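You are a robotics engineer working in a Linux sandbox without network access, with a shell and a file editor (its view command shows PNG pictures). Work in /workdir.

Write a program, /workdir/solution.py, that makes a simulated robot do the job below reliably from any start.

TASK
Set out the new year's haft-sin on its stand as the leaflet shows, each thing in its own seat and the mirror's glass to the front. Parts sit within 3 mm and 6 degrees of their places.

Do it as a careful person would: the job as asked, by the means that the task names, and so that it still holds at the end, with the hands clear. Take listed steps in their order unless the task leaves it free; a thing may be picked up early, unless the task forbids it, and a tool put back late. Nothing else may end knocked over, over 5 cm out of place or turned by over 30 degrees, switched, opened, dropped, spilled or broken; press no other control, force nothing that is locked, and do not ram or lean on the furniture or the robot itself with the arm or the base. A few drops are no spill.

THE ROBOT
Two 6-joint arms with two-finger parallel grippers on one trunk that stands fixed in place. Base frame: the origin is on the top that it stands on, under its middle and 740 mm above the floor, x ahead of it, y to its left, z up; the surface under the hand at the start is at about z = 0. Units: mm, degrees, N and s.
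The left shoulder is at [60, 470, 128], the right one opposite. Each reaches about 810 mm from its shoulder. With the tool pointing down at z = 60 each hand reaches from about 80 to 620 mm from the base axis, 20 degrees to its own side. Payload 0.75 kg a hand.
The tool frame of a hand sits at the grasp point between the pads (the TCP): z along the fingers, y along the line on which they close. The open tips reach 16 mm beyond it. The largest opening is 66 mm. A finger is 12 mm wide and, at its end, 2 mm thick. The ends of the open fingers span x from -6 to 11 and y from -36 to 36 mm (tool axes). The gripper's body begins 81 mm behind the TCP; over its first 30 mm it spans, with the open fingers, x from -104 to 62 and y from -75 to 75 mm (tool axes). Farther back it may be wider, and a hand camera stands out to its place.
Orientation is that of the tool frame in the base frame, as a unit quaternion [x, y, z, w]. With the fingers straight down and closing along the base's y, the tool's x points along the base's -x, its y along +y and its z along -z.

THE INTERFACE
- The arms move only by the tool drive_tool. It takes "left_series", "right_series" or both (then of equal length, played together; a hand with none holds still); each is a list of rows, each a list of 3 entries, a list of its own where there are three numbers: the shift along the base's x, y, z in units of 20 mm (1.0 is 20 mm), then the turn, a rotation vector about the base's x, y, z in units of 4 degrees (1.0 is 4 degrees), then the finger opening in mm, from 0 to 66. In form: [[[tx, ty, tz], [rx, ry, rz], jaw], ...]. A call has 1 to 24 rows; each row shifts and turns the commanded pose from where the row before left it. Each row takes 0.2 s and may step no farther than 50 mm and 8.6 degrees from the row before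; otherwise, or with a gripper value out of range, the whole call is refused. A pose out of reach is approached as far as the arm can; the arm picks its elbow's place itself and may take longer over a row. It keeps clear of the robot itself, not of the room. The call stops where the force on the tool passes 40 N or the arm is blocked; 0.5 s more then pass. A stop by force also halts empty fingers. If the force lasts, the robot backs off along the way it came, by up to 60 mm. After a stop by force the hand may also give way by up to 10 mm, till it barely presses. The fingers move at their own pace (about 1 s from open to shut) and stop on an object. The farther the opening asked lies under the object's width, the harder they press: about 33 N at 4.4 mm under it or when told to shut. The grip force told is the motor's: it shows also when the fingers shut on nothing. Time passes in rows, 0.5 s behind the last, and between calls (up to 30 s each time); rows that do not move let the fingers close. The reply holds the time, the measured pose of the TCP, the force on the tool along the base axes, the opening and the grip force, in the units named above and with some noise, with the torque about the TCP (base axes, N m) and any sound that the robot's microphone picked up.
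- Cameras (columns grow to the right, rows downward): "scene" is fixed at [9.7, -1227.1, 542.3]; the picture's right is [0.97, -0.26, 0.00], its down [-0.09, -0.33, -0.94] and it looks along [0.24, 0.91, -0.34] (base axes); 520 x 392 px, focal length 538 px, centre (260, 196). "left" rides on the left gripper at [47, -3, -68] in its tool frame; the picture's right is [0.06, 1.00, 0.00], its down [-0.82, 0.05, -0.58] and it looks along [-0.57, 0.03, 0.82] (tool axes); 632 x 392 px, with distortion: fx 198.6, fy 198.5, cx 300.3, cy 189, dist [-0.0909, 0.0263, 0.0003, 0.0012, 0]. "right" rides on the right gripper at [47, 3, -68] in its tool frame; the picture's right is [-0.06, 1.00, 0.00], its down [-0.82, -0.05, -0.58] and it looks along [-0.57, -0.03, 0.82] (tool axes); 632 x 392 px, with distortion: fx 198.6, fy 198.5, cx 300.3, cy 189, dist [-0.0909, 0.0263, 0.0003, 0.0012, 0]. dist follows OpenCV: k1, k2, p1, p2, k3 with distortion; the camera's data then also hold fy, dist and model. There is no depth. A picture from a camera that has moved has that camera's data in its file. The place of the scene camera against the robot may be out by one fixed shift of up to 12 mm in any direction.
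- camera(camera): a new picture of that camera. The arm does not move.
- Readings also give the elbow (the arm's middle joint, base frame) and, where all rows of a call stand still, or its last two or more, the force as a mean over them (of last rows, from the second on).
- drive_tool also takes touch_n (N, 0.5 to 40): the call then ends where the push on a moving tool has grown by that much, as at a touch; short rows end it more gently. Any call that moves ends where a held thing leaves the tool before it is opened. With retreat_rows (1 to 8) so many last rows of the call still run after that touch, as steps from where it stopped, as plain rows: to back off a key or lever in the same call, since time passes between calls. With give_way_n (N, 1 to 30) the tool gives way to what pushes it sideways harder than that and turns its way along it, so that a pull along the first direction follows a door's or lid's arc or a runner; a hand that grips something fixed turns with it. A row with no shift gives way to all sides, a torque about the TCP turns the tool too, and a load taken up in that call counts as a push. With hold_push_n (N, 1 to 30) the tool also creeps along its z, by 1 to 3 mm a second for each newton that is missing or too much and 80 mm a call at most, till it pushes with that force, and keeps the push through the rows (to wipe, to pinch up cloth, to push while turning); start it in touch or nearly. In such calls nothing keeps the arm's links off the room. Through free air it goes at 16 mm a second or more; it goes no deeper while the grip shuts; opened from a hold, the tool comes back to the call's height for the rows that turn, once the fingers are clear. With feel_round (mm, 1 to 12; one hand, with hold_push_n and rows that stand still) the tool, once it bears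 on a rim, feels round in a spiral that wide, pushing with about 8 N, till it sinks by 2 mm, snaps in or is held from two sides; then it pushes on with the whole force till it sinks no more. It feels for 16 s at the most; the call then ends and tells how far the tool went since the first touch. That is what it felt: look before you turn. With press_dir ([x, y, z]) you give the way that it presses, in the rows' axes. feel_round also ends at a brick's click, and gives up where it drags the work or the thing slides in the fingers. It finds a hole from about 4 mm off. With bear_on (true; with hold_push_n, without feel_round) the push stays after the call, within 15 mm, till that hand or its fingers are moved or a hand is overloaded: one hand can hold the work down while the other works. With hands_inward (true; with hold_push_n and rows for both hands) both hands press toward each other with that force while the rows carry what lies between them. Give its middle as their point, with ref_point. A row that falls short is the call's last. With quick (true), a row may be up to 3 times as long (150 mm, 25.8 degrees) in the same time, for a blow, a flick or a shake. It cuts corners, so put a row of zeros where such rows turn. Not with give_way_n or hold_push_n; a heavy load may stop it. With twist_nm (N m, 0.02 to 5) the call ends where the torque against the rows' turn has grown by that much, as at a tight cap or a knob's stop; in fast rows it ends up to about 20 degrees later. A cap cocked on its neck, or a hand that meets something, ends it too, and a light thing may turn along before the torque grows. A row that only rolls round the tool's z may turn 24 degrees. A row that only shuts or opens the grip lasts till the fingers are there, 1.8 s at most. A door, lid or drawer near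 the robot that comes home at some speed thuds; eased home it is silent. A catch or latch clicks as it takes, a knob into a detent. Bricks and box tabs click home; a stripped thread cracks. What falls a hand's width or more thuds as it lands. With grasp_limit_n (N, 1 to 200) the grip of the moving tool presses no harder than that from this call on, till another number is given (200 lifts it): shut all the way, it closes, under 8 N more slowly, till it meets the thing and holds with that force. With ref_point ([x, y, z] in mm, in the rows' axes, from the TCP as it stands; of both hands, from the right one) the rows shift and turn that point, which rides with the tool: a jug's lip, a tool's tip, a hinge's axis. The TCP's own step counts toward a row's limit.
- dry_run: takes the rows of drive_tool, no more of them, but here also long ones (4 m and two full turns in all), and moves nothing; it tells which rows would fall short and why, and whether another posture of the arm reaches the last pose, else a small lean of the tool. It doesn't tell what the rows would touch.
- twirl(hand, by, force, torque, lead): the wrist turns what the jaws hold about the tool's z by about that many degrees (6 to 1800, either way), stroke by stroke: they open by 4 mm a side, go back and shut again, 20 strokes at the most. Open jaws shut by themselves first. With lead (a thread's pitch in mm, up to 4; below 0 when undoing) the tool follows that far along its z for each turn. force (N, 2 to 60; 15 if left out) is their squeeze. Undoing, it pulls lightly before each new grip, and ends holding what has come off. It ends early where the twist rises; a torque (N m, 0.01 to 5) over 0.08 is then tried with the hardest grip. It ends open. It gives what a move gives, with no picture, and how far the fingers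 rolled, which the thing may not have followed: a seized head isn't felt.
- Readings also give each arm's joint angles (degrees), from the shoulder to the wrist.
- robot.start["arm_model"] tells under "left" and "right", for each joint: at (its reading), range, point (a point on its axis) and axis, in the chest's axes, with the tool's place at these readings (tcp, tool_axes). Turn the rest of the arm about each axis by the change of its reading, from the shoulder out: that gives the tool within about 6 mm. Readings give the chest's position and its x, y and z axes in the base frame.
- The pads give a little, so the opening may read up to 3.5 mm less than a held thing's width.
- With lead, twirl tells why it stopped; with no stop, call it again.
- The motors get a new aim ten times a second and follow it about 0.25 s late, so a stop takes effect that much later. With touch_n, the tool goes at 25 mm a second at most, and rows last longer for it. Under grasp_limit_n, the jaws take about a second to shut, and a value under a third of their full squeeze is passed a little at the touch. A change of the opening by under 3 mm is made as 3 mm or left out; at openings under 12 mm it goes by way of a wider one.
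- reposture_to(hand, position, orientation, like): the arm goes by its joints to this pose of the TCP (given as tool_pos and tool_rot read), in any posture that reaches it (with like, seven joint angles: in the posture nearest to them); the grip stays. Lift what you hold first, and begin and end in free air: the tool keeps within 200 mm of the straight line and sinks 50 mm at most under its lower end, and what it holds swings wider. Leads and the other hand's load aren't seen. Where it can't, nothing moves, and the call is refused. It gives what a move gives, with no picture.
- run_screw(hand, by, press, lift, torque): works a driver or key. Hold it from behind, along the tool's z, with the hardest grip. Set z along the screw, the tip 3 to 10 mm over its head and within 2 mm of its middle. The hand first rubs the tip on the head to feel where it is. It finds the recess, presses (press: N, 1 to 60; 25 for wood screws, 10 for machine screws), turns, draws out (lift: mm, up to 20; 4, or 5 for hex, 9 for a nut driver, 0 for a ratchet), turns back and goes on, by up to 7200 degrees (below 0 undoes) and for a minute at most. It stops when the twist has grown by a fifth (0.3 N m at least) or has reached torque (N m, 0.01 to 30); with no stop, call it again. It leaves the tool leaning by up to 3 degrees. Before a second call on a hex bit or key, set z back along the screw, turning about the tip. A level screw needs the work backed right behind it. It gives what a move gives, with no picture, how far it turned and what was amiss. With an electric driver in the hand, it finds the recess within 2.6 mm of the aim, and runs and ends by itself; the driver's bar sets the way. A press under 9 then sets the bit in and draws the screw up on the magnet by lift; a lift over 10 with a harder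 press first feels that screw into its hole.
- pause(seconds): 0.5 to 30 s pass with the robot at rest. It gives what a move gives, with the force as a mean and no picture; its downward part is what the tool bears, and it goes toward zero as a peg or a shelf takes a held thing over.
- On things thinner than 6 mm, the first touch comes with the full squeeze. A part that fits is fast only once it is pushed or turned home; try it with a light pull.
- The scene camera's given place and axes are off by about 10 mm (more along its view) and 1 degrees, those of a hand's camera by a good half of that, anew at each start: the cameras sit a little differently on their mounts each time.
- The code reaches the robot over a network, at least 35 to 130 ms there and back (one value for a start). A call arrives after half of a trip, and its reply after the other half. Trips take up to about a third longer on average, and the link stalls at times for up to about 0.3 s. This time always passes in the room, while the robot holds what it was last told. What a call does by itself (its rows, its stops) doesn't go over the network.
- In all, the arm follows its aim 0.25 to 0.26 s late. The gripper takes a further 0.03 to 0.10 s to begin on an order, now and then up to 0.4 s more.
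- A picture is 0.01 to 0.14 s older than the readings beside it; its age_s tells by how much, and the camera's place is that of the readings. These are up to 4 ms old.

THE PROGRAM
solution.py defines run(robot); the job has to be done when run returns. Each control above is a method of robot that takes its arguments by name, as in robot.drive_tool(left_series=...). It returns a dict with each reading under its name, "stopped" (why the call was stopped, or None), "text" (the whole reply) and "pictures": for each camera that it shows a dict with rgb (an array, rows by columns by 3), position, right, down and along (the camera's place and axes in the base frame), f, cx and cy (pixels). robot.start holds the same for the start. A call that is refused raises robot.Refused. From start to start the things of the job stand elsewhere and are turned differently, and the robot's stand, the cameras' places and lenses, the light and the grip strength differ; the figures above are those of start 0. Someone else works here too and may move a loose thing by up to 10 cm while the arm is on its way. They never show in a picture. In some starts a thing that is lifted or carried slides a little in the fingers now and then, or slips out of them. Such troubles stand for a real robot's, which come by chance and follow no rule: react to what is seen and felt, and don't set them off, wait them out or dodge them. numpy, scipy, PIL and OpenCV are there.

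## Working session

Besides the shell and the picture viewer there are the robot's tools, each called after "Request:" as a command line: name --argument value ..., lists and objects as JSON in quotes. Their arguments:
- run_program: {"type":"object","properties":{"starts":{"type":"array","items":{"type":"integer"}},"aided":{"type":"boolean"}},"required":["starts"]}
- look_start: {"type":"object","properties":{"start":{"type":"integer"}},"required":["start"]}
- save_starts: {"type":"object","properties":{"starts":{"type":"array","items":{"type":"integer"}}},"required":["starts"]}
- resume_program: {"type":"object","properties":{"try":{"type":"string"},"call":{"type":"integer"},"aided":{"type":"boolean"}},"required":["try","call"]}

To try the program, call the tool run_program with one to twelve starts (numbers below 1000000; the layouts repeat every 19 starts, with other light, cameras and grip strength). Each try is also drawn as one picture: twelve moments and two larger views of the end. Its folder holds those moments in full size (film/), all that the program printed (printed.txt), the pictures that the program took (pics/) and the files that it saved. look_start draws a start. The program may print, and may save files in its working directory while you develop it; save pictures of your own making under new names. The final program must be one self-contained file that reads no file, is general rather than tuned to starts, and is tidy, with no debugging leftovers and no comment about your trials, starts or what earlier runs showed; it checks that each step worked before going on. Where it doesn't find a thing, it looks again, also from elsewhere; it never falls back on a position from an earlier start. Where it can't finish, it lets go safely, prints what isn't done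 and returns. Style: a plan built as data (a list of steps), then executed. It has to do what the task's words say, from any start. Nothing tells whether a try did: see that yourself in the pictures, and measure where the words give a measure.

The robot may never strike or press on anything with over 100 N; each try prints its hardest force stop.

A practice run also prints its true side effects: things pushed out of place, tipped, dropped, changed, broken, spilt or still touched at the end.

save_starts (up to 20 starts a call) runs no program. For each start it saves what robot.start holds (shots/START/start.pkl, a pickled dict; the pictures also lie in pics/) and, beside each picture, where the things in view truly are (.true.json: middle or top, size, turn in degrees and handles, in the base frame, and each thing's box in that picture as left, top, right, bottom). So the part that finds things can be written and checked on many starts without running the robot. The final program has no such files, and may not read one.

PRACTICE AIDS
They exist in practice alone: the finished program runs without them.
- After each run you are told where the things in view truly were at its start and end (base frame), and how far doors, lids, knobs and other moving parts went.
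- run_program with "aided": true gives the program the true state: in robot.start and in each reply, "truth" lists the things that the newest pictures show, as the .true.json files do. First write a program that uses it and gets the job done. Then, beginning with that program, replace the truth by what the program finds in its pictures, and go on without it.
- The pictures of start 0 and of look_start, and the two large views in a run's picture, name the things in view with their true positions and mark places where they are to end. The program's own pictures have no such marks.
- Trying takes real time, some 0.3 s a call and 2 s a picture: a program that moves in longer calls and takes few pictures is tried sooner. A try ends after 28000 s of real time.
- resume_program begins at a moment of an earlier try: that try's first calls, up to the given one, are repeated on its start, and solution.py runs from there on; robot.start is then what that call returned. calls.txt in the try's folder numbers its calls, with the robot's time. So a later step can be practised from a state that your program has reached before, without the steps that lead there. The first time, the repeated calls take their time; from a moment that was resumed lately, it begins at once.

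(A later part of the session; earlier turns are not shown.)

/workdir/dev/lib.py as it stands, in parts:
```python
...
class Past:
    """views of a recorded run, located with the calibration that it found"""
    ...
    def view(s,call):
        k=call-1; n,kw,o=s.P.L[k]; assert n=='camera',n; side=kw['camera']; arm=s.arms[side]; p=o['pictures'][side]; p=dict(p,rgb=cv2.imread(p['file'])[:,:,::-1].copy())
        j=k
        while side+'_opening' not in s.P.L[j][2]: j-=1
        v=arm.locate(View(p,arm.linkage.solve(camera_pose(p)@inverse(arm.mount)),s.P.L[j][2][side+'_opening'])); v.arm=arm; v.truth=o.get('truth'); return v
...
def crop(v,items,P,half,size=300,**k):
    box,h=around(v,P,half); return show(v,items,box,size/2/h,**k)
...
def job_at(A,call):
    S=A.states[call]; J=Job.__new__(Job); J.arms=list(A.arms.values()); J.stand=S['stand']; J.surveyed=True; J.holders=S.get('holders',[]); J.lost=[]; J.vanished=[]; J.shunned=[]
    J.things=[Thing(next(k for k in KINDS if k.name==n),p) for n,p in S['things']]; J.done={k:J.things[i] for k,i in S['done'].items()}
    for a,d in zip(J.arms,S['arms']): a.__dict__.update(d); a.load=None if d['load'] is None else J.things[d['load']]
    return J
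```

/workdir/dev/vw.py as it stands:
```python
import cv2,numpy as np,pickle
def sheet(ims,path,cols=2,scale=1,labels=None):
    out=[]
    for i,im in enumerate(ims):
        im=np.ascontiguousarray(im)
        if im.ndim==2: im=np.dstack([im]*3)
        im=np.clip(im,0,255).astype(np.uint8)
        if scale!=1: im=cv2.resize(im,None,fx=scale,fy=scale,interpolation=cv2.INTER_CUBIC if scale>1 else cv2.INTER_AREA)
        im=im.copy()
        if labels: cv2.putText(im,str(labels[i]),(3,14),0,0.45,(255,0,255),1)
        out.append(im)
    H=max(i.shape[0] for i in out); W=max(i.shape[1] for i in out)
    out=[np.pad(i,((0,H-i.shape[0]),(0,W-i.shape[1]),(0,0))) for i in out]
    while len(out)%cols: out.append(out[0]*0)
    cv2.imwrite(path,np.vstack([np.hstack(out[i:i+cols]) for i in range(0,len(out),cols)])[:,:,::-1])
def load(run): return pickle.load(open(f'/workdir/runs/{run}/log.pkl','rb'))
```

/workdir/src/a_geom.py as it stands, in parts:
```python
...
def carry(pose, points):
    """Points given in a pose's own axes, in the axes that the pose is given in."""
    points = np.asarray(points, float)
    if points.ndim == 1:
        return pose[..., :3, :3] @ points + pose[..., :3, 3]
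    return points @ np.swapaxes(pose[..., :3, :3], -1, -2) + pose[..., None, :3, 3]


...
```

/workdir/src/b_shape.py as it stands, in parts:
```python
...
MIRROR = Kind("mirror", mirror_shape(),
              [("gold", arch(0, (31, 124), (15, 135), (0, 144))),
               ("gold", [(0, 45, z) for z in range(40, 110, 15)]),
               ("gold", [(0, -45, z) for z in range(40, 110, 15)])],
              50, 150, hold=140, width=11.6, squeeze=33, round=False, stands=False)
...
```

Request:
run_program --starts '[118,119,120,121,122,123]' --aided true

```text
start 118: the program ran to its end; ended at 1103 s after 598 calls; force stops 0; side effects: none; picture: runs/052_start118/film.png
truly, at the start (base frame, mm): white sumac bowl middle [462.0, -371.0, 21.0], turned -69.0 degrees; small yellow bowl middle [306.0, 389.0, 23.0], turned -164.0 degrees; blue coin bowl middle [523.0, 402.0, 25.0], turned -101.0 degrees; small purple bowl middle [86.0, -225.0, 17.0], turned 131.0 degrees; pink pudding bowl middle [420.0, -203.0, 23.0], turned 107.0 degrees; teal sprout bowl middle [177.0, 111.0, 31.0], turned -91.0 degrees; green oleaster bowl middle [338.0, -150.0, 27.0], turned -178.0 degrees; small red apple middle [431.0, 411.0, 26.0], turned -133.0 degrees; garlic bulb middle [500.0, 52.0, 26.0], turned -97.0 degrees; red wooden egg middle [504.0, 277.0, 30.0], turned 127.0 degrees; blue wooden egg middle [440.0, 295.0, 33.0], turned -90.0 degrees; arched mirror middle [505.0, -225.0, 81.0], turned -90.0 degrees; brass candlestick middle [328.0, 319.0, 40.0], turned -101.0 degrees; red candle middle [510.0, -15.0, 49.0], turned -90.0 degrees; brass candlestick middle [494.0, 111.0, 40.0], turned -176.0 degrees; red candle middle [510.0, -85.0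, 49.0], turned -90.0 degrees
truly, at the end (base frame, mm): white sumac bowl middle [263.0, 173.0, 36.0], turned 58.0 degrees; small yellow bowl middle [262.0, 98.0, 32.0], turned 158.0 degrees; blue coin bowl middle [263.0, 22.0, 34.0], turned -50.0 degrees; small purple bowl middle [262.0, -54.0, 32.0], turned 66.0 degrees; pink pudding bowl middle [332.0, 136.0, 32.0], turned -165.0 degrees; teal sprout bowl middle [331.0, 60.0, 46.0], turned 151.0 degrees; green oleaster bowl middle [332.0, -17.0, 36.0], turned -170.0 degrees; small red apple middle [264.0, 98.0, 46.0], turned -115.0 degrees; garlic bulb middle [262.0, -55.0, 47.0], turned -127.0 degrees; red wooden egg middle [336.0, 202.0, 53.0], turned 115.0 degrees; blue wooden egg middle [336.0, -82.0, 53.0], turned -80.0 degrees; arched mirror middle [412.0, 59.0, 102.0], turned -90.0 degrees; brass candlestick middle [413.0, -62.0, 67.0], turned -98.0 degrees; red candle middle [413.0, 182.0, 127.0], turned -89.0 degrees; brass candlestick middle [413.0, 182.0, 67.0], turned 179.0 degrees; red candle middle [413.0, -62.0, 127.0], turned -89.0 degrees
pudding bowl: the pudding bowl isn't where it was
The haft-sin is set out.

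start 119: the program ran to its end; ended at 948 s after 533 calls; force stops 0; side effects: none; picture: runs/052_start119/film.png
truly, at the start (base frame, mm): white sumac bowl middle [109.0, 28.0, 21.0], turned -105.0 degrees; small yellow bowl middle [290.0, 427.0, 23.0], turned -11.0 degrees; blue coin bowl middle [248.0, 330.0, 25.0], turned 116.0 degrees; small purple bowl middle [136.0, -160.0, 17.0], turned -132.0 degrees; pink pudding bowl middle [383.0, -199.0, 23.0], turned 70.0 degrees; teal sprout bowl middle [372.0, 568.0, 31.0], turned -53.0 degrees; green oleaster bowl middle [370.0, -358.0, 21.0], turned 96.0 degrees; small red apple middle [118.0, 282.0, 20.0], turned 117.0 degrees; garlic bulb middle [256.0, -156.0, 26.0], turned -79.0 degrees; red wooden egg middle [367.0, 424.0, 30.0], turned 27.0 degrees; blue wooden egg middle [339.0, 326.0, 30.0], turned -147.0 degrees; arched mirror middle [505.0, -175.0, 81.0], turned -90.0 degrees; brass candlestick middle [533.0, 390.0, 40.0], turned 138.0 degrees; red candle middle [510.0, 35.0, 49.0], turned -90.0 degrees; brass candlestick middle [485.0, 135.0, 40.0], turned -54.0 degrees; red candle middle [510.0, -35.0, 49.0], turned -90.0 degrees
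truly, at the end (base frame, mm): white sumac bowl middle [262.0, 223.0, 36.0], turned -34.0 degrees; small yellow bowl middle [261.0, 149.0, 32.0], turned -37.0 degrees; blue coin bowl middle [262.0, 72.0, 34.0], turned 6.0 degrees; small purple bowl middle [262.0, -4.0, 32.0], turned 177.0 degrees; pink pudding bowl middle [331.0, 186.0, 32.0], turned 125.0 degrees; teal sprout bowl middle [331.0, 111.0, 46.0], turned 165.0 degrees; green oleaster bowl middle [331.0, 33.0, 36.0], turned 176.0 degrees; small red apple middle [263.0, 148.0, 46.0], turned 132.0 degrees; garlic bulb middle [262.0, -3.0, 47.0], turned -74.0 degrees; red wooden egg middle [336.0, 252.0, 53.0], turned -13.0 degrees; blue wooden egg middle [336.0, -32.0, 53.0], turned -131.0 degrees; arched mirror middle [412.0, 110.0, 102.0], turned -90.0 degrees; brass candlestick middle [412.0, -12.0, 67.0], turned 111.0 degrees; red candle middle [411.0, 232.0, 127.0], turned -84.0 degrees; brass candlestick middle [411.0, 232.0, 67.0], turned -55.0 degrees; red candle middle [412.0, -12.0, 127.0], turned -100.0 degrees
The haft-sin is set out.

start 120: the program ran to its end; ended at 1488 s after 841 calls; force stops 0; side effects: none; picture: runs/052_start120/film.png
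truly, at the start (base frame, mm): white sumac bowl middle [129.0, -31.0, 21.0], turned 2.0 degrees; small yellow bowl middle [265.0, 380.0, 23.0], turned -90.0 degrees; blue coin bowl middle [356.0, 416.0, 25.0], turned 40.0 degrees; pink pudding bowl middle [312.0, -381.0, 17.0], turned -15.0 degrees; teal sprout bowl middle [117.0, 290.0, 31.0], turned 40.0 degrees; green oleaster bowl middle [355.0, -165.0, 27.0], turned -90.0 degrees; small red apple middle [98.0, 119.0, 20.0], turned -95.0 degrees; garlic bulb middle [412.0, -250.0, 26.0], turned -1.0 degrees; red wooden egg middle [470.0, 375.0, 33.0], turned -90.0 degrees; blue wooden egg middle [322.0, 308.0, 30.0], turned -84.0 degrees; arched mirror middle [505.0, -225.0, 81.0], turned -90.0 degrees; brass candlestick middle [396.0, 519.0, 34.0], turned -100.0 degrees; red candle middle [510.0, -15.0, 49.0], turned -90.0 degrees; brass candlestick middle [532.0, 86.0, 40.0], turned 105.0 degrees; red candle middle [510.0, -85.0, 49.0], turned -90.0 degrees; haft-sin stand middle [336.0, 60.0, 24.0], turned -90.0 degrees
truly, at the end (base frame, mm): white sumac bowl middle [262.0, 174.0, 36.0], turned 51.0 degrees; small yellow bowl middle [261.0, 99.0, 32.0], turned -124.0 degrees; blue coin bowl middle [261.0, 23.0, 34.0], turned -17.0 degrees; small purple bowl middle [262.0, -55.0, 32.0], turned -115.0 degrees; pink pudding bowl middle [332.0, 137.0, 32.0], turned 83.0 degrees; teal sprout bowl middle [331.0, 61.0, 46.0], turned -16.0 degrees; green oleaster bowl middle [331.0, -17.0, 36.0], turned -80.0 degrees; small red apple middle [262.0, 96.0, 46.0], turned -67.0 degrees; garlic bulb middle [263.0, -54.0, 47.0], turned 35.0 degrees; red wooden egg middle [336.0, 202.0, 53.0], turned -133.0 degrees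; blue wooden egg middle [336.0, -82.0, 53.0], turned -57.0 degrees; arched mirror middle [412.0, 60.0, 102.0], turned -89.0 degrees; brass candlestick middle [411.0, -62.0, 67.0], turned -122.0 degrees; red candle middle [412.0, 181.0, 127.0], turned -91.0 degrees; brass candlestick middle [412.0, 181.0, 67.0], turned 129.0 degrees; red candle middle [411.0, -62.0, 127.0], turned -79.0 degrees
left candlestick: the candlestick isn't where it was
mirror: right arm: the mirror has slipped out
mirror: the mirror wasn't gripped
mirror: the mirror doesn't go into its seat
The haft-sin is set out.

start 121: the program ran to its end; ended at 1013 s after 557 calls; force stops 0; side effects: none; picture: runs/052_start121/film.png
truly, at the start (base frame, mm): white sumac bowl middle [329.0, -232.0, 27.0], turned 12.0 degrees; small yellow bowl middle [161.0, 333.0, 17.0], turned -28.0 degrees; blue coin bowl middle [363.0, 424.0, 19.0], turned 176.0 degrees; small purple bowl middle [107.0, -190.0, 17.0], turned -172.0 degrees; pink pudding bowl middle [373.0, -336.0, 23.0], turned 144.0 degrees; teal sprout bowl middle [126.0, 109.0, 31.0], turned -24.0 degrees; green oleaster bowl middle [115.0, -12.0, 21.0], turned 78.0 degrees; small red apple middle [341.0, 271.0, 26.0], turned 14.0 degrees; garlic bulb middle [419.0, -243.0, 26.0], turned 75.0 degrees; red wooden egg middle [410.0, 308.0, 30.0], turned 162.0 degrees; blue wooden egg middle [257.0, 241.0, 30.0], turned 98.0 degrees; arched mirror middle [505.0, -275.0, 81.0], turned -90.0 degrees; brass candlestick middle [526.0, 18.0, 40.0], turned 28.0 degrees; red candle middle [510.0, -65.0, 49.0], turned -90.0 degrees; brass candlestick middle [494.0, 108.0, 40.0], turned -147.0 degrees; red candle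 middle [510.0, -135.0, 49.0], turned -90.0 degrees
truly, at the end (base frame, mm): white sumac bowl middle [263.0, 124.0, 36.0], turned 77.0 degrees; small yellow bowl middle [262.0, 49.0, 32.0], turned -47.0 degrees; blue coin bowl middle [261.0, -27.0, 34.0], turned -141.0 degrees; small purple bowl middle [262.0, -104.0, 32.0], turned 129.0 degrees; pink pudding bowl middle [331.0, 85.0, 32.0], turned 130.0 degrees; teal sprout bowl middle [333.0, 11.0, 46.0], turned -57.0 degrees; green oleaster bowl middle [331.0, -67.0, 36.0], turned 171.0 degrees; small red apple middle [262.0, 47.0, 46.0], turned -9.0 degrees; garlic bulb middle [262.0, -103.0, 47.0], turned 96.0 degrees; red wooden egg middle [336.0, 152.0, 53.0], turned 129.0 degrees; blue wooden egg middle [336.0, -132.0, 53.0], turned 53.0 degrees; arched mirror middle [412.0, 10.0, 102.0], turned -90.0 degrees; brass candlestick middle [412.0, -112.0, 67.0], turned 65.0 degrees; red candle middle [411.0, 132.0, 127.0], turned -106.0 degrees; brass candlestick middle [411.0, 132.0, 67.0], turned -150.0 degrees; red candle middle [412.0, -112.0, 127.0], turned -85.0 degrees
mirror: right arm: the mirror has slipped out
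mirror: right arm: the mirror has slipped out
The haft-sin is set out.

start 122: the program ran to its end; ended at 1080 s after 605 calls; force stops 0; side effects: none; picture: runs/052_start122/film.png
truly, at the start (base frame, mm): white sumac bowl middle [445.0, -299.0, 27.0], turned -111.0 degrees; small yellow bowl middle [77.0, 124.0, 17.0], turned -62.0 degrees; blue coin bowl middle [158.0, 331.0, 19.0], turned -73.0 degrees; small purple bowl middle [324.0, -388.0, 19.0], turned 147.0 degrees; pink pudding bowl middle [246.0, -211.0, 23.0], turned -26.0 degrees; teal sprout bowl middle [265.0, 235.0, 37.0], turned -90.0 degrees; green oleaster bowl middle [355.0, -215.0, 27.0], turned -90.0 degrees; small red apple middle [168.0, 148.0, 20.0], turned 72.0 degrees; garlic bulb middle [426.0, -216.0, 26.0], turned -135.0 degrees; red wooden egg middle [337.0, 223.0, 30.0], turned 132.0 degrees; blue wooden egg middle [301.0, 339.0, 30.0], turned 79.0 degrees; arched mirror middle [505.0, -275.0, 81.0], turned -90.0 degrees; brass candlestick middle [443.0, 463.0, 34.0], turned 179.0 degrees; red candle middle [510.0, -65.0, 49.0], turned -90.0 degrees; brass candlestick middle [512.0, 7.0, 40.0], turned -149.0 degrees; red candle middle [510.0, -135.0, 49.0], turned -90.0 degrees
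truly, at the end (base frame, mm): white sumac bowl middle [262.0, 124.0, 36.0], turned -107.0 degrees; small yellow bowl middle [263.0, 48.0, 32.0], turned -36.0 degrees; blue coin bowl middle [262.0, -27.0, 34.0], turned -34.0 degrees; small purple bowl middle [261.0, -105.0, 32.0], turned 80.0 degrees; pink pudding bowl middle [332.0, 87.0, 32.0], turned 13.0 degrees; teal sprout bowl middle [333.0, 9.0, 46.0], turned 100.0 degrees; green oleaster bowl middle [332.0, -65.0, 36.0], turned 18.0 degrees; small red apple middle [262.0, 48.0, 46.0], turned 32.0 degrees; garlic bulb middle [262.0, -105.0, 47.0], turned -109.0 degrees; red wooden egg middle [336.0, 152.0, 53.0], turned 96.0 degrees; blue wooden egg middle [336.0, -132.0, 53.0], turned 2.0 degrees; arched mirror middle [412.0, 10.0, 102.0], turned -90.0 degrees; brass candlestick middle [413.0, -112.0, 67.0], turned 67.0 degrees; red candle middle [412.0, 131.0, 127.0], turned -109.0 degrees; brass candlestick middle [412.0, 132.0, 67.0], turned -178.0 degrees; red candle middle [413.0, -111.0, 127.0], turned -78.0 degrees
mirror: right arm: the mirror has slipped out
mirror: right arm: the mirror has slipped out
garlic: the garlic isn't where it was
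The haft-sin is set out.

start 123: the program ran to its end; ended at 1204 s after 655 calls; force stops 0; side effects: none; picture: runs/052_start123/film.png
truly, at the start (base frame, mm): white sumac bowl middle [238.0, -348.0, 27.0], turned -12.0 degrees; small yellow bowl middle [233.0, 276.0, 23.0], turned -124.0 degrees; blue coin bowl middle [431.0, 407.0, 19.0], turned 110.0 degrees; small purple bowl middle [204.0, -439.0, 18.0], turned 28.0 degrees; pink pudding bowl middle [270.0, -259.0, 23.0], turned -6.0 degrees; teal sprout bowl middle [501.0, -28.0, 37.0], turned -90.0 degrees; green oleaster bowl middle [306.0, -463.0, 21.0], turned -76.0 degrees; small red apple middle [87.0, 51.0, 20.0], turned 131.0 degrees; garlic bulb middle [355.0, -257.0, 26.0], turned -142.0 degrees; red wooden egg middle [314.0, 171.0, 30.0], turned 71.0 degrees; blue wooden egg middle [440.0, 195.0, 33.0], turned -90.0 degrees; arched mirror middle [505.0, -325.0, 81.0], turned -90.0 degrees; brass candlestick middle [515.0, 172.0, 40.0], turned -107.0 degrees; red candle middle [510.0, -115.0, 49.0], turned -90.0 degrees; brass candlestick middle [389.0, 162.0, 40.0], turned 172.0 degrees; red candle middle [510.0, -185.0, 49.0], turned -90.0 degrees
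truly, at the end (base frame, mm): white sumac bowl middle [262.0, 73.0, 36.0], turned 19.0 degrees; small yellow bowl middle [263.0, -3.0, 32.0], turned -175.0 degrees; blue coin bowl middle [263.0, -78.0, 34.0], turned -69.0 degrees; small purple bowl middle [261.0, -154.0, 32.0], turned 145.0 degrees; pink pudding bowl middle [331.0, 35.0, 32.0], turned 73.0 degrees; teal sprout bowl middle [331.0, -41.0, 46.0], turned -30.0 degrees; green oleaster bowl middle [332.0, -116.0, 36.0], turned 106.0 degrees; small red apple middle [263.0, -3.0, 46.0], turned 158.0 degrees; garlic bulb middle [263.0, -154.0, 47.0], turned -68.0 degrees; red wooden egg middle [336.0, 102.0, 53.0], turned 58.0 degrees; blue wooden egg middle [336.0, -182.0, 53.0], turned -149.0 degrees; arched mirror middle [412.0, -40.0, 102.0], turned -90.0 degrees; brass candlestick middle [413.0, -162.0, 67.0], turned 156.0 degrees; red candle middle [413.0, 82.0, 127.0], turned -99.0 degrees; brass candlestick middle [413.0, 82.0, 67.0], turned 164.0 degrees; red candle middle [413.0, -162.0, 127.0], turned -81.0 degrees
The haft-sin is set out.
```

```bash
cd /workdir; for r in 120 121 122; do echo == $r; awk '/STEP mirror/{f=1} /STEP oleaster/{f=0} f' runs/052_start$r/dbg.txt | grep -v -E "line |route|glide|drift|cand |stance" | cut -c1-190 | head -48; done
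```

```text
== 120
182/317 STEP mirror True
182/317 choose mirror right 24.28 direct True lean 40.00 [410.01  59.13  28.  ] [0. 0. 1.]
184/322   watch mirror 0.98 233 0.09 [ 0.33  1.06 -0.62 -0.23  0.1   0.4 ] [ 502.41 -225.17    7.  ] T 505,-225,6 t0
187/329   watch mirror 0.90 80 178.66 [ 0.39 -0.   -0.    0.02  0.64  0.76] [ 501.23 -225.12    7.  ] T 505,-225,6 t0
189/331   watch mirror 0.97 99 255.51 [ 0.06 -0.    0.    0.   -0.37 -0.39] [ 502.18 -225.11    7.  ] T 505,-225,6 t0
192/336   shut 11.50 33.10
193/338 TROUBLE right arm: the mirror has slipped out
200/350   found mirror [ 503.14 -226.3     6.45] 0.56
200/350 choose mirror right 24.29 direct True lean 40.00 [410.01  59.13  28.  ] [0. 0. 1.]
202/354   watch mirror 0.97 234 0.08 [-0.1   0.32  0.76 -0.02  0.04  0.06] [ 502.95 -226.02    7.2 ] T 505,-226,6 t0
205/361   watch mirror 0.71 84 190.68 [ 0.31 -0.   -0.    0.01  0.31  0.31] [ 502.48 -226.01    7.2 ] T 505,-226,6 t0
207/362   watch mirror 0.96 96 264.18 [-0.02 -0.    0.    0.   -0.04 -0.09] [ 502.57 -226.01    7.2 ] T 505,-226,6 t0
209/366   shut 0.00 26.20
209/366 TROUBLE the mirror wasn't gripped
215/378   found mirror [ 502.49 -226.26    6.74] 0.55
215/378 choose mirror right 28.60 direct True lean 55.00 [410.01  59.13  28.  ] [0. 0. 1.]
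217/382   watch mirror 0.97 232 0.09 [0.22 0.05 0.41 0.06 0.05 0.1 ] [ 502.58 -226.06    7.15] T 505,-226,6 t0
220/390   watch mirror 0.70 69 43.87 [-0.05  0.    0.01  0.06  0.44  0.59] [ 501.45 -225.9     7.16] T 505,-226,6 t0
222/391   watch mirror 0.86 83 85.52 [ 0.36 -0.01 -0.    0.   -0.16 -0.52] [ 502.2  -225.91    7.16] T 505,-226,6 t0
224/394   shut 11.50 33.40
230/407   load 0.85 216 179/196 [-0.8   0.09  0.36 -0.08 -0.45 -0.57] [14.86  0.09 20.34] T 412,63,62 t1
230/407   aim [ 2.99 -1.72] up 23.72 tilt 0.46 drop 0.00
234/411   load 0.89 218 172/174 [ 0.3  -0.1  -0.66  0.32  0.18  0.27] [15.16 -0.01 19.68] T 412,60,46 t1
234/411   aim [0.92 0.66] up 8.11 tilt 0.74 drop 0.00
239/416   load 0.84 205 165/167 [ 0.22 -0.01 -0.15  0.06 -0.04 -0.01] [15.38 -0.02 19.52] T 413,60,45 t2
239/416   aim [-0.58  0.25] up 6.99 tilt 1.05 drop 0.00
240/418   caught 13.64
241/436   felt None ['the right tool went since the first touch: [-1.8, 6.7, -0.5]']
243/436   load 0.63 154 123/181 [-0.43  0.07  0.47 -1.57  5.2  -0.45] [14.95  0.05 19.99] T 412,65,39 t4
243/436   down 13.46 seen [-1.29 -0.42 14.15] tilt 4.00
247/439   load 0.80 242 181/171 [-0.19 -0.02  0.14  0.14 -1.1   0.25] [14.76  0.03 20.13] T 411,63,39 t3
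247/439   aim [4.6  3.42] up 2.16 tilt 4.42 drop 0.00
250/442   load 0.82 244 183/179 [-0.92  0.41 -0.4  -0.02 -0.71 -0.7 ] [13.84  0.44 19.73] T 415,60,44 t3
250/442   aim [-2.3 -0.7] up 6.66 tilt 1.51 drop 0.00
257/449   load 0.77 233 178/175 [ 0.79 -0.37  0.6   0.06  0.42  0.48] [14.63  0.07 20.34] T 414,60,45 t2
257/449   aim [0.94 0.4 ] up 6.53 tilt 0.24 drop 0.00
265/460   caught 13.46
266/478   felt None ['the right tool went since the first touch: [2.6, -3.6, -0.6]']
268/478   load 0.87 271 193/163 [-0.77  0.29 -0.06 -0.54  0.19  0.41] [13.86  0.36 20.28] T 417,59,40 t2
268/478   down 12.89 seen [ 3.45  0.35 13.94] tilt 1.30
272/481   load 0.72 229 173/190 [-0.66 -0.15  1.72  0.   -0.65 -0.13] [13.19  0.22 22.  ] T 418,57,40 t4
272/481   aim [-3.54  1.33] up 3.03 tilt 1.21 drop 0.00
281/490   load 0.71 190 151/167 [-0.13 -0.13 -0.08  0.78  0.25 -0.05] [13.06  0.08 21.92] T 415,60,45 t4
281/490   aim [-1.91  0.68] up 7.35 tilt 1.20 drop 0.00
288/497   load 0.66 199 165/174 [ 0.01  0.05 -0.04 -0.39 -0.37  0.15] [13.07  0.14 21.87] T 414,60,45 t4
288/497   aim [0.31 0.27] up 7.72 tilt 0.84 drop 0.00
289/500   caught 13.61
290/512   felt None ['the right tool went since the first touch: [4.8, -9.0, 0.1]']
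== 121
182/325 STEP mirror True
182/325 choose mirror right 20.49 direct True lean 30.00 [408.07   9.55  28.  ] [0. 0. 1.]
184/330   watch mirror 0.97 175 0.07 [-0.17  0.25 -0.29  0.03 -0.21  1.54] [ 499.18 -276.21    6.61] T 505,-275,6 t0
187/338   watch mirror 0.66 97 207.92 [ 0.39  0.   -0.    0.14  0.11 -0.55] [ 499.31 -275.87    6.61] T 505,-275,6 t0
189/340   watch mirror 0.65 104 255.62 [ 0.46  0.    0.   -0.   -0.31 -0.68] [ 500.52 -275.88    6.62] T 505,-275,6 t0
191/343   shut 11.60 23.70
192/345 TROUBLE right arm: the mirror has slipped out
199/358   found mirror [ 499.02 -276.7     6.09] 0.58
199/358 choose mirror right 20.48 direct True lean 30.00 [408.07   9.55  28.  ] [0. 0. 1.]
201/361   watch mirror 0.95 175 0.07 [-0.02  0.25  0.26  0.05 -0.09  0.68] [ 499.23 -276.33    6.35] T 505,-275,6 t0
204/368   watch mirror 0.68 96 198.92 [ 0.56 -0.   -0.    0.17 -0.08 -1.04] [ 499.97 -275.92    6.35] T 505,-275,6 t0
206/370   watch mirror 0.59 97 258.93 [ 0.24 -0.   -0.    0.   -0.05 -0.19] [ 500.33 -275.91    6.35] T 505,-275,6 t0
208/373   shut 11.60 23.70
209/375 TROUBLE right arm: the mirror has slipped out
216/388   found mirror [ 499.03 -278.76    6.2 ] 0.58
216/388 choose mirror right 20.48 direct True lean 30.00 [408.07   9.55  28.  ] [0. 0. 1.]
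218/392   watch mirror 0.96 175 0.07 [-0.06  0.19  0.4   0.09 -0.13  0.5 ] [ 499.3  -278.36    6.6 ] T 505,-277,6 t0
221/399   watch mirror 0.61 87 210.36 [ 1.11 -0.   -0.    0.09 -0.38 -1.54] [ 501.33 -278.14    6.6 ] T 505,-277,6 t0
223/401   watch mirror 0.63 104 266.32 [-0.35 -0.   -0.    0.    0.45  0.79] [ 499.89 -278.13    6.59] T 505,-277,6 t0
225/404   shut 11.60 24.00
231/417   load 0.78 244 179/188 [ 0.47  0.23  0.06  0.55 -0.03 -0.6 ] [10.91  0.23 22.75] T 412,11,62 t0
231/417   aim [0.88 3.02] up 23.68 tilt 1.02 drop 0.00
235/422   load 0.77 235 176/175 [ 0.19  0.09 -0.58 -0.12 -0.35 -0.06] [11.1   0.31 22.17] T 412,10,44 t1
235/422   aim [ 0.08 -0.03] up 6.06 tilt 0.79 drop 0.00
239/427   load 0.75 220 163/146 [-0.45 -0.21  0.44  0.59 -0.27  0.49] [10.64  0.1  22.61] T 412,9,27 t0
239/427   down 0.04 seen [-2.24 -0.83 -0.06] tilt 0.62
244/432   check 0.89 243 174/176 [-0.08 -0.72 -0.13  0.08  0.21 -0.02] [-0.11 -0.7  -0.16  0.49  0.3  -0.12] T 412,10,27 t0
== 122
218/374 STEP mirror True
218/374 choose mirror right 21.27 direct True lean 35.00 [413.18  15.47  28.  ] [0. 0. 1.]
221/381   watch mirror 0.90 180 0.07 [ 0.22  0.6   0.17 -0.06  0.02  0.34] [ 509.98 -267.98    6.49] T 505,-275,6 t0
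224/389   watch mirror 0.97 97 201.80 [-0.24  0.    0.   -0.    0.01  0.54] [ 509.71 -267.98    6.49] T 505,-275,6 t0
228/393   watch mirror 0.98 116 229.32 [ 0.23  0.    0.   -0.   -0.03  0.05] [ 510.02 -267.98    6.49] T 505,-275,6 t0
230/397   shut 11.40 30.10
231/398 TROUBLE right arm: the mirror has slipped out
238/411   found mirror [ 509.23 -268.      6.16] 0.58
238/411 choose mirror right 21.26 direct True lean 35.00 [413.18  15.47  28.  ] [0. 0. 1.]
240/415   watch mirror 0.91 188 0.07 [ 0.23  0.22  0.1   0.03 -0.03 -0.09] [ 509.53 -267.72    6.26] T 505,-274,6 t0
243/422   watch mirror 0.99 100 192.73 [ 0.06  0.    0.    0.03 -0.04  0.45] [ 509.68 -267.65    6.26] T 505,-274,6 t0
245/424   watch mirror 0.94 111 236.96 [-0.07  0.    0.   -0.   -0.   -0.15] [ 509.62 -267.65    6.26] T 505,-274,6 t0
249/430   shut 11.40 29.50
250/432 TROUBLE right arm: the mirror has slipped out
257/445   found mirror [ 509.62 -270.4     6.03] 0.54
257/445 choose mirror right 21.27 direct True lean 35.00 [413.18  15.47  28.  ] [0. 0. 1.]
259/448   watch mirror 0.93 190 0.06 [-0.03  0.53  0.33 -0.06  0.    0.12] [ 509.58 -270.01    6.36] T 505,-277,6 t0
262/455   watch mirror 0.96 98 195.99 [ 0.03 -0.    0.    0.09  0.    0.46] [ 509.61 -269.79    6.36] T 505,-277,6 t0
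264/457   watch mirror 0.90 108 234.34 [ 0.06  0.    0.   -0.    0.   -0.25] [ 509.67 -269.79    6.36] T 505,-277,6 t0
266/460   shut 11.40 29.50
272/474   load 0.95 259 216/218 [-0.    0.28 -0.77  0.33 -0.29 -0.56] [11.19  0.28 22.1 ] T 412,9,63 t1
272/474   aim [1.95 3.04] up 25.01 tilt 0.56 drop 0.00
276/478   load 0.96 254 205/205 [-0.04 -0.04  0.14 -0.1   0.07  0.05] [11.14  0.24 22.24] T 413,10,46 t1
276/478   aim [-0.46  0.74] up 7.67 tilt 0.66 drop 0.00
281/482   load 0.94 252 207/205 [ 0.3   0.02  0.08 -0.01 -0.09 -0.01] [11.45  0.26 22.32] T 413,11,47 t1
281/482   aim [ 0.43 -0.44] up 8.59 tilt 0.78 drop 0.00
285/487   load 0.94 242 197/198 [-0.31 -0.14 -0.05 -0.05  0.17 -0.01] [11.14  0.12 22.27] T 413,11,27 t1
285/487   down 0.77 seen [-1.24 -0.19  0.55] tilt 1.15
290/492   check 0.91 215 167/168 [-0.13  0.05 -0.15  0.1   0.09  0.41] [-0.38  0.06 -0.13  0.12  0.24  0.6 ] T 412,10,27 t0
```

```bash
cd /workdir; grep -h -o -E "the [a-z ]+ has slipped out" runs/0[34]*/printed.txt runs/052*/printed.txt | sort | uniq -c | sort -rn; grep -c "mirror has slipped" runs/0[2345]*/printed.txt | grep -v ":0"; ls -d runs/0[2345]* | wc -l
```

```text
     15 the garlic has slipped out
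      7 the mirror has slipped out
      6 the blue egg has slipped out
      5 the apple has slipped out
      4 the yellow bowl has slipped out
      4 the oleaster bowl has slipped out
      3 the pudding bowl has slipped out
      2 the candlestick has slipped out
      1 the sprout bowl has slipped out
      1 the purple bowl has slipped out
      1 the coin bowl has slipped out
runs/040_start1019/printed.txt:1
runs/042_start105/printed.txt:1
runs/052_start120/printed.txt:1
runs/052_start121/printed.txt:2
runs/052_start122/printed.txt:2
88
```

```bash
cd /workdir/dev; cat t2.py; python t2.py 052_start120 184 226 | cut -c1-200; awk -F/ '$1>=184 && $1<=226' ../runs/052_start120/dbg.txt | grep -E "glide|stance" | cut -c1-150
```

```text
from lib import *
import sys
start,L=readlog(sys.argv[1])
for a,b in zip(sys.argv[2::2],sys.argv[3::2]):
  prev=None
  for k in range(int(a)-1,int(b)):
    n,kw,o=L[k]
    side='left' if 'left_series' in kw or kw.get('camera')=='left' or kw.get('hand')=='left' else 'right'
    if side+'_tool_pos' not in o: print(k+1,n); continue
    T=tool_read(o,side); p=carry(T,PINCH)
    print(k+1,n,len(kw.get(side+'_series',[])),side,p,'' if prev is None else offset(T,prev,PINCH),o[side+'_opening'],o[side+'_wrist_force'],'close',T[:3,1]); prev=T
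  print()
184 camera
185 drive_tool 24 right [ 509.23 -222.63  191.32]  32.5 [-8.9, -1.3, -2.2] close [-1.    0.07  0.02]
186 drive_tool 3 right [ 505.99 -226.01  192.17] [-3.24 -3.38  0.85  0.61 -0.38  2.62] 32.5 [-7.6, -0.6, -1.5] close [-1.    0.02  0.02]
187 camera
188 drive_tool 6 right [ 506.79 -226.46  171.45] [  0.8   -0.46 -20.72  -0.28   0.1    0.9 ] 32.5 [-0.9, 0.0, 2.8] close [-1.    0.    0.02]
189 camera
190 drive_tool 5 right [ 504.39 -226.49  162.48] [-2.4  -0.03 -8.97  0.36  0.11 -0.31] 32.5 [6.1, 2.1, -1.8] close [-1.    0.01  0.02]
191 drive_tool 4 right [ 505.97 -226.39  162.28] [ 1.58  0.11 -0.2   0.02 -0.16 -0.49] 32.5 [-9.1, -1.5, -2.6] close [-1.    0.02  0.02]
192 drive_tool 3 right [ 506.62 -225.87  162.89] [ 0.65  0.52  0.61  0.08  0.28 -0.07] 11.5 [-7.9, -1.4, 0.0] close [-1.    0.02  0.02]
193 drive_tool 10 right [ 506.46 -226.93  176.76] [-0.15 -1.06 13.88 -0.28  0.23  0.09] 0.0 [2.1, 0.2, -0.6] close [-1.    0.02  0.03]
194 drive_tool 3 right [ 506.6  -226.93  176.66] [ 0.14 -0.   -0.1  -0.   -0.15 -0.06] 12.1 [1.5, 0.3, 0.9] close [-1.    0.02  0.02]
195 drive_tool 9 right [ 507.49 -226.46  223.19] [ 0.89  0.47 46.53  0.34 -1.22 -0.46] 12.1 [0.5, 0.0, -4.1] close [-1.    0.03  0.  ]
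196 reposture_to 0 right [ 506.95 -226.56  223.39] [-0.54 -0.1   0.2   0.    0.15  0.06] 12.1 [2.1, -0.7, 0.5] close [-1.    0.02  0.01]
197 drive_tool 16 right [ 459.42 -255.29  231.69] [-47.53 -28.73   8.3  -18.09  12.74 -59.71] 65.7 [6.6, 2.8, 1.8] close [-0.47  0.88  0.03]
198 camera
199 drive_tool 18 right [ 446.24 -170.79  217.29] [-13.18  84.49 -14.4   -3.33  -8.67 -74.83] 65.7 [-7.9, -10.1, -4.4] close [ 0.73  0.68 -0.  ]
200 camera
201 drive_tool 14 right [ 448.53 -229.31  119.12] [  2.29 -58.52 -98.17   1.13  -1.19  44.47] 65.7 [5.8, 6.8, -0.1] close [0.05 1.   0.02]
202 camera
203 drive_tool 24 right [ 507.72 -223.76  191.35] [59.19  5.55 72.23  7.96 -9.93 87.44] 33.5 [-8.3, -2.3, -1.3] close [-1.    0.08  0.01]
204 drive_tool 3 right [ 505.45 -227.95  190.29] [-2.27 -4.19 -1.06  0.51  0.12  2.9 ] 33.5 [-5.9, -0.7, -0.5] close [-1.    0.03  0.02]
205 camera
206 drive_tool 5 right [ 506.77 -227.69  172.58] [  1.32   0.26 -17.71  -0.17   0.16   0.49] 33.5 [0.6, -0.4, 3.2] close [-1.    0.02  0.02]
207 camera
208 drive_tool 5 right [ 506.99 -227.78  163.78] [ 0.22 -0.08 -8.79  0.07  0.04 -0.33] 33.5 [-0.2, 0.1, 2.5] close [-1.    0.03  0.02]
209 drive_tool 3 right [ 507.31 -227.22  164.21] [ 0.32  0.56  0.42  0.28 -0.08 -0.03] 0.0 [0.3, -1.8, 3.8] close [-1.    0.03  0.02]
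210 drive_tool 3 right [ 507.31 -227.22  164.31] [0.  0.  0.1 0.  0.  0. ] 12.1 [1.9, 0.1, 0.7] close [-1.    0.03  0.02]
211 drive_tool 9 right [ 506.59 -226.81  199.11] [-0.72  0.41 34.8   0.05 -0.01  0.26] 12.1 [0.5, -0.2, -4.3] close [-1.    0.02  0.02]
212 drive_tool 16 right [ 459.93 -254.46  231.29] [-46.66 -27.65  32.18 -18.81  12.57 -59.45] 65.7 [8.1, 3.1, 2.6] close [-0.47  0.88  0.03]
213 camera
214 drive_tool 18 right [ 446.57 -170.98  217.39] [-13.36  83.48 -13.9   -3.6   -9.02 -74.59] 65.7 [-6.7, -8.8, -3.4] close [ 0.73  0.69 -0.  ]
215 camera
216 drive_tool 14 right [ 449.4  -229.49  120.01] [  2.83 -58.5  -97.38   0.84  -0.86  44.  ] 65.7 [5.1, 6.4, -0.7] close [0.05 1.   0.02]
217 camera
218 drive_tool 24 right [ 517.22 -218.72  191.9 ] [ 67.82  10.77  71.88  17.58 -21.13  83.01] 33.8 [-7.3, -1.2, -0.1] close [-0.99  0.13  0.02]
219 drive_tool 7 right [ 505.87 -228.5   189.91] [-11.35  -9.78  -1.99   1.56  -0.3    6.08] 33.8 [-2.0, 0.0, 2.6] close [-1.    0.03  0.02]
220 camera
221 drive_tool 5 right [ 506.45 -228.3   174.41] [  0.58   0.2  -15.5    0.    -0.3    0.57] 33.8 [-0.7, 0.4, 2.4] close [-1.    0.02  0.01]
222 camera
223 drive_tool 5 right [ 507.81 -228.4   164.81] [ 1.37 -0.1  -9.6  -0.    0.23 -0.79] 33.8 [0.6, 0.9, 2.9] close [-1.    0.03  0.01]
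224 drive_tool 3 right [ 506.99 -227.51  164.27] [-0.82  0.88 -0.54  0.48  0.53  0.19] 11.5 [-1.3, -0.5, 2.5] close [-1.    0.03  0.02]
225 drive_tool 10 right [ 505.83 -228.81  196.6 ] [-1.16 -1.29 32.33 -0.54  0.41 -0.06] 11.5 [0.6, 0.5, -6.3] close [-1.    0.03  0.03]
226 camera

184/322   stance [1.49] [ 13.61  21.33  80.31  42.11  72.24 -85.89]
187/329   stance [1.49] [ 13.54  21.74  79.67  42.09  72.94 -86.37]
188/331   glide [-0.58  0.52  1.55  0.62 -0.15 -0.34]
190/333   glide [ 1.9   0.49  0.75  0.22 -0.15 -0.41]
191/334   glide [ 0.34  0.36  0.94  0.2  -0.01 -0.  ]
202/354   stance [1.48] [ 13.5   21.24  80.42  42.1   72.09 -85.74]
205/361   stance [1.49] [ 13.47  21.44  80.11  42.09  72.39 -85.93]
206/362   glide [-0.11  0.81  0.63  0.24 -0.1  -0.09]
208/364   glide [-0.32  0.87 -0.37  0.23 -0.13  0.16]
217/382   stance [2.58] [  8.83  21.6   87.72  59.62  71.31 -99.89]
220/390   stance [2.57] [   8.79   21.91   87.24   59.47   71.9  -100.06]
221/391   glide [ 0.55  0.64 -0.5   0.5   0.51 -0.19]
223/393   glide [-0.4   0.68 -0.38  0.5   0.21  0.  ]
226/397   stance [2.3] [ 44.9   31.38  67.61  51.48  48.66 -67.29]
```

```bash
cd /workdir/dev; cat > t_m.py <<'EOF'
from lib import *
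ims=[]
for run,calls in (('052_start120',(187,189,205,207,220,222)),('052_start121',(187,189,204,206,221,223)),('052_start122',(224,228,243,245,262,264))):
    A=Past(run)
    for c in calls:
        v=A.view(c); J=job_at(A,c); th=next(t for t in J.things if t.kind is MIRROR)
        P=carry(th.pose,Z*135); ims.append(crop(v,[(MIRROR.shape,th.pose)],P,50,size=230))
sheet(ims,'../v/a.png',6)
EOF
python t_m.py
```

```text
(no output)
```

View /workdir/v/a.png

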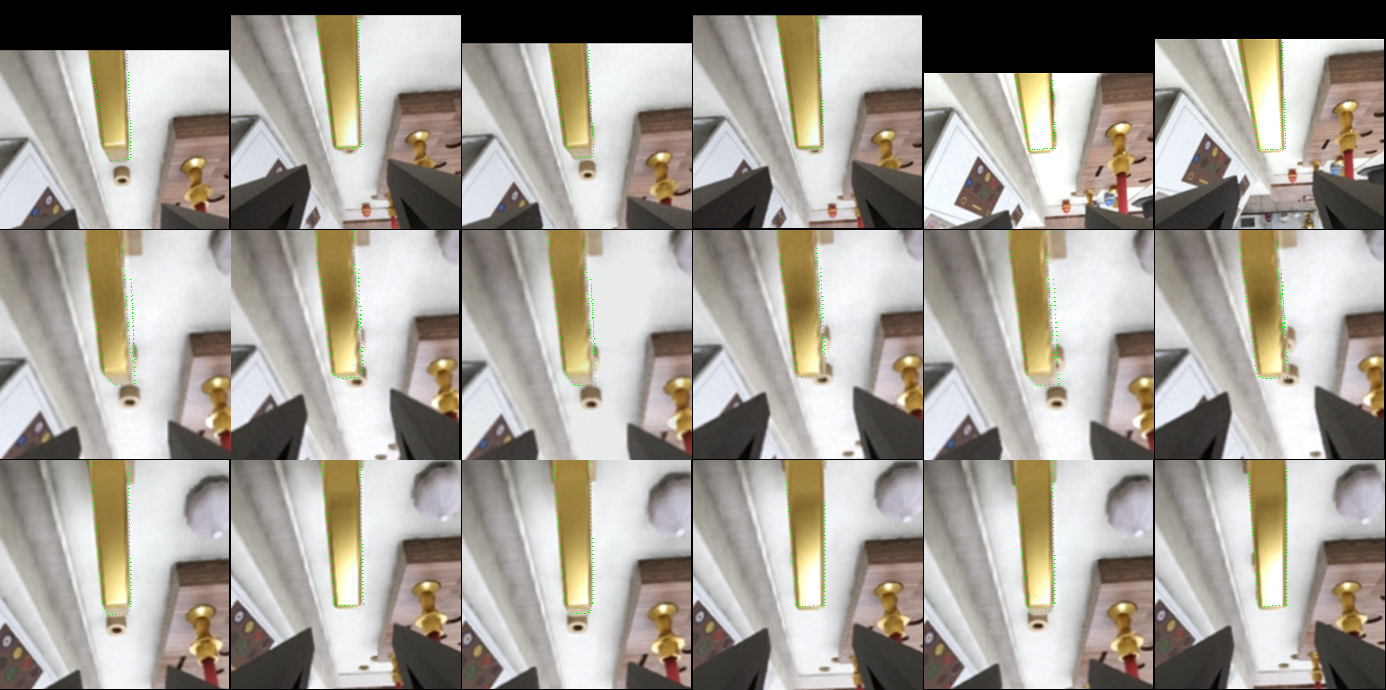

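```bash
cd /workdir/dev; diff <(grep -A8 "def whereabouts" ../old/src_044/h_hand.py) <(grep -A8 "def whereabouts" ../src/h_hand.py); grep -h "load" ../runs/044_start113/dbg.txt | sed -n 14,18p | cut -c1-150; diff ../old/src_044/h_hand.py ../src/h_hand.py | grep -v "#D" | head -150
```

```text
4,6c4,6
<             x, y, z = thing.place - other.place
<             if np.hypot(x, y) < 12 and z > 5 and not thing.toppled:
<                 return Seat(settled(thing), other.heights.max() - thing.place[2], base=other)
---
>             if length((thing.middle - other.middle)[:2]) < 12 and thing.heights.min() > other.place[2] + 5:
>                 depth = 0 if thing.toppled else other.heights.max() - DIP - thing.place[2]
>                 return Seat(settled(thing), depth, base=other)
158/291   load 1.00 88 79/79 [-0.17  0.16 -0.39 -0.36 -0.19  0.3 ] [ 2.57  0.16 11.1 ] T 511,-64,43 t1
160/297   load 0.97 86 79/80 [-0.03 -0.03 -0.05 -0.07  0.08  0.06] [ 2.54  0.13 11.05] T 413,132,123 t0
168/306   load 0.99 88 80/80 [ 0.14 -0.01  0.08 -0.01  0.02  0.  ] [ 2.69  0.12 11.13] T 412,132,105 t1
171/309   load 1.00 89 80/80 [ 0.03  0.    0.04  0.   -0.05  0.  ] [ 2.72  0.12 11.17] T 413,132,106 t1
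174/313   load 1.00 61 55/55 [ 0.11  0.04 -0.04  0.1   0.23 -0.08] [ 2.83  0.16 11.13] T 414,130,84 t2
27a28
> DIP = 4  # how much lower than usual the fingertips go by a rim, for a thing that is down in a bowl
37c38
<     shorts = [0, 4, 8] if toppled and kind.goes_in else [0]  # by how much the fingers stop short, over a rim
---
>     shorts = range(0, 13, 3) if toppled and kind.goes_in else [0]  # by how much the fingers stop short, over a rim
60c61
<     return (seat.depth + 1.5 - tips[..., 2].min(-1)).clip(0)
---
>     return (seat.depth + 3 - tips[..., 2].min(-1)).clip(0)
92,93c93,94
< def stances(arm, kind, pose, grip, obstacles):
<     """For each grip, the best tool pose that holds a thing at a pose, and what it costs."""
---
> def stances(arm, kind, pose, grip, obstacles, closing=ORIGIN):
>     """For each grip, the best tool pose that holds a thing at a pose, closing along a line maybe, and its cost."""
97c98,99
<     cost += np.where(roll < 0.7, (roll / 0.3) ** 2, np.inf)
---
>     aligned = abs(tools[..., :3, 1] @ closing) >= 0.97 * length(closing)
>     cost += np.where((roll < 0.7) & aligned, (roll / 0.3) ** 2, np.inf)
117,119c119,121
<             x, y, z = thing.place - other.place
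<             if np.hypot(x, y) < 12 and z > 5 and not thing.toppled:
<                 return Seat(settled(thing), other.heights.max() - thing.place[2], base=other)
---
>             if length((thing.middle - other.middle)[:2]) < 12 and thing.heights.min() > other.place[2] + 5:
>                 depth = 0 if thing.toppled else other.heights.max() - DIP - thing.place[2]
>                 return Seat(settled(thing), depth, base=other)
123,124c125,128
<         poses = shifted(seat.pose, np.outer(drop_for(grip, seat), Z))
<         floor = min(TRAY_TOP, Thing(thing.kind, seat.pose).heights.min() - 1.5)
---
>         poses, there = shifted(seat.pose, np.outer(drop_for(grip, seat), Z)), Thing(thing.kind, seat.pose)
>         floor = min(TRAY_TOP, there.heights.min() - 1.5)
>         if seat.base and there.toppled:
>             floor = seat.base.heights.max() - DIP
216,218c220
<         kind = thing.kind
<         self.park(self.other(arm))
<         arm.correction = np.eye(4)
---
>         kind, arm.correction = thing.kind, np.eye(4)
221,222c223,225
<         arm.jaw = min(kind.width + (13 if thing.toppled else 22), OPEN)
<         tool = self.stance(arm, thing, self.whereabouts(thing), grip)
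---
>         here = self.whereabouts(thing)
>         arm.jaw = min(kind.width + (5 if here.base and kind.goes_in else 13 if thing.toppled else 22), OPEN)
>         tool = self.stance(arm, thing, here, grip)
310c313
<         self.let_go(arm)
---
>         self.let_go(arm, thing)
314c317,340
<     def let_go(self, arm):
---
>     def shove(self, arm, thing, seat):
>         """Centres a thing that stands loosely in its seat, by a pinch about the seat's middle; tells whether it did."""
>         kind, here = thing.kind, self.whereabouts(thing)
>         if seat.snug or not seat.base or here.base is not seat.base or angle_between(thing.pose[:3, 2], Z) > 5:
>             return False
>         grip, price = grips(kind, seat)
>         miss = (thing.place - seat.pose[:3, 3]) * (1, 1, 0)
>         tools, cost = stances(arm, kind, seat.pose, grip, self.clutter(thing, seat.base), miss)
>         if np.isinf(cost + price).all():
>             return False
>         tool, arm.jaw = tools[(cost + price).argmin()], kind.width + 12
>         self.travel(arm, backed(tool, hover(thing, tool)))
>         self.watch(self.look_by_stand(arm), thing, 10)
>         arm.line_up(tool, PINCH, 9, 0.4)
>         self.look_by_stand(arm)
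>         arm.line_up(tool, PINCH, 9, 0.4)
>         arm.lower(PINCH, carry(tool, PINCH)[2])
>         arm.set_jaw(0, grasp_limit_n=4)
>         self.let_go(arm, thing)
>         return True
> 
>     def let_go(self, arm, thing):
316c342
<         thing, arm.load = arm.load, None
---
>         arm.load = None
317a344,346
>         if thing.kind.goes_in:  # opened wide at once, the fingertips might catch in the bowl
>             arm.set_jaw(arm.opening + 4)
>             arm.glide(backed(arm.tool, 8))
325c354
<         self.let_go(arm)
---
>         self.let_go(arm, arm.load)
339c368
<         return length(miss[:2]) < (2.7 if seat.snug else 2.1) and abs(miss[2]) < 3.2 and length(miss[3:]) < 4.5
---
>         return length(miss[:2]) < (2.7 if seat.snug else 2) and abs(miss[2]) < 3.2 and length(miss[3:]) < 4.5
```

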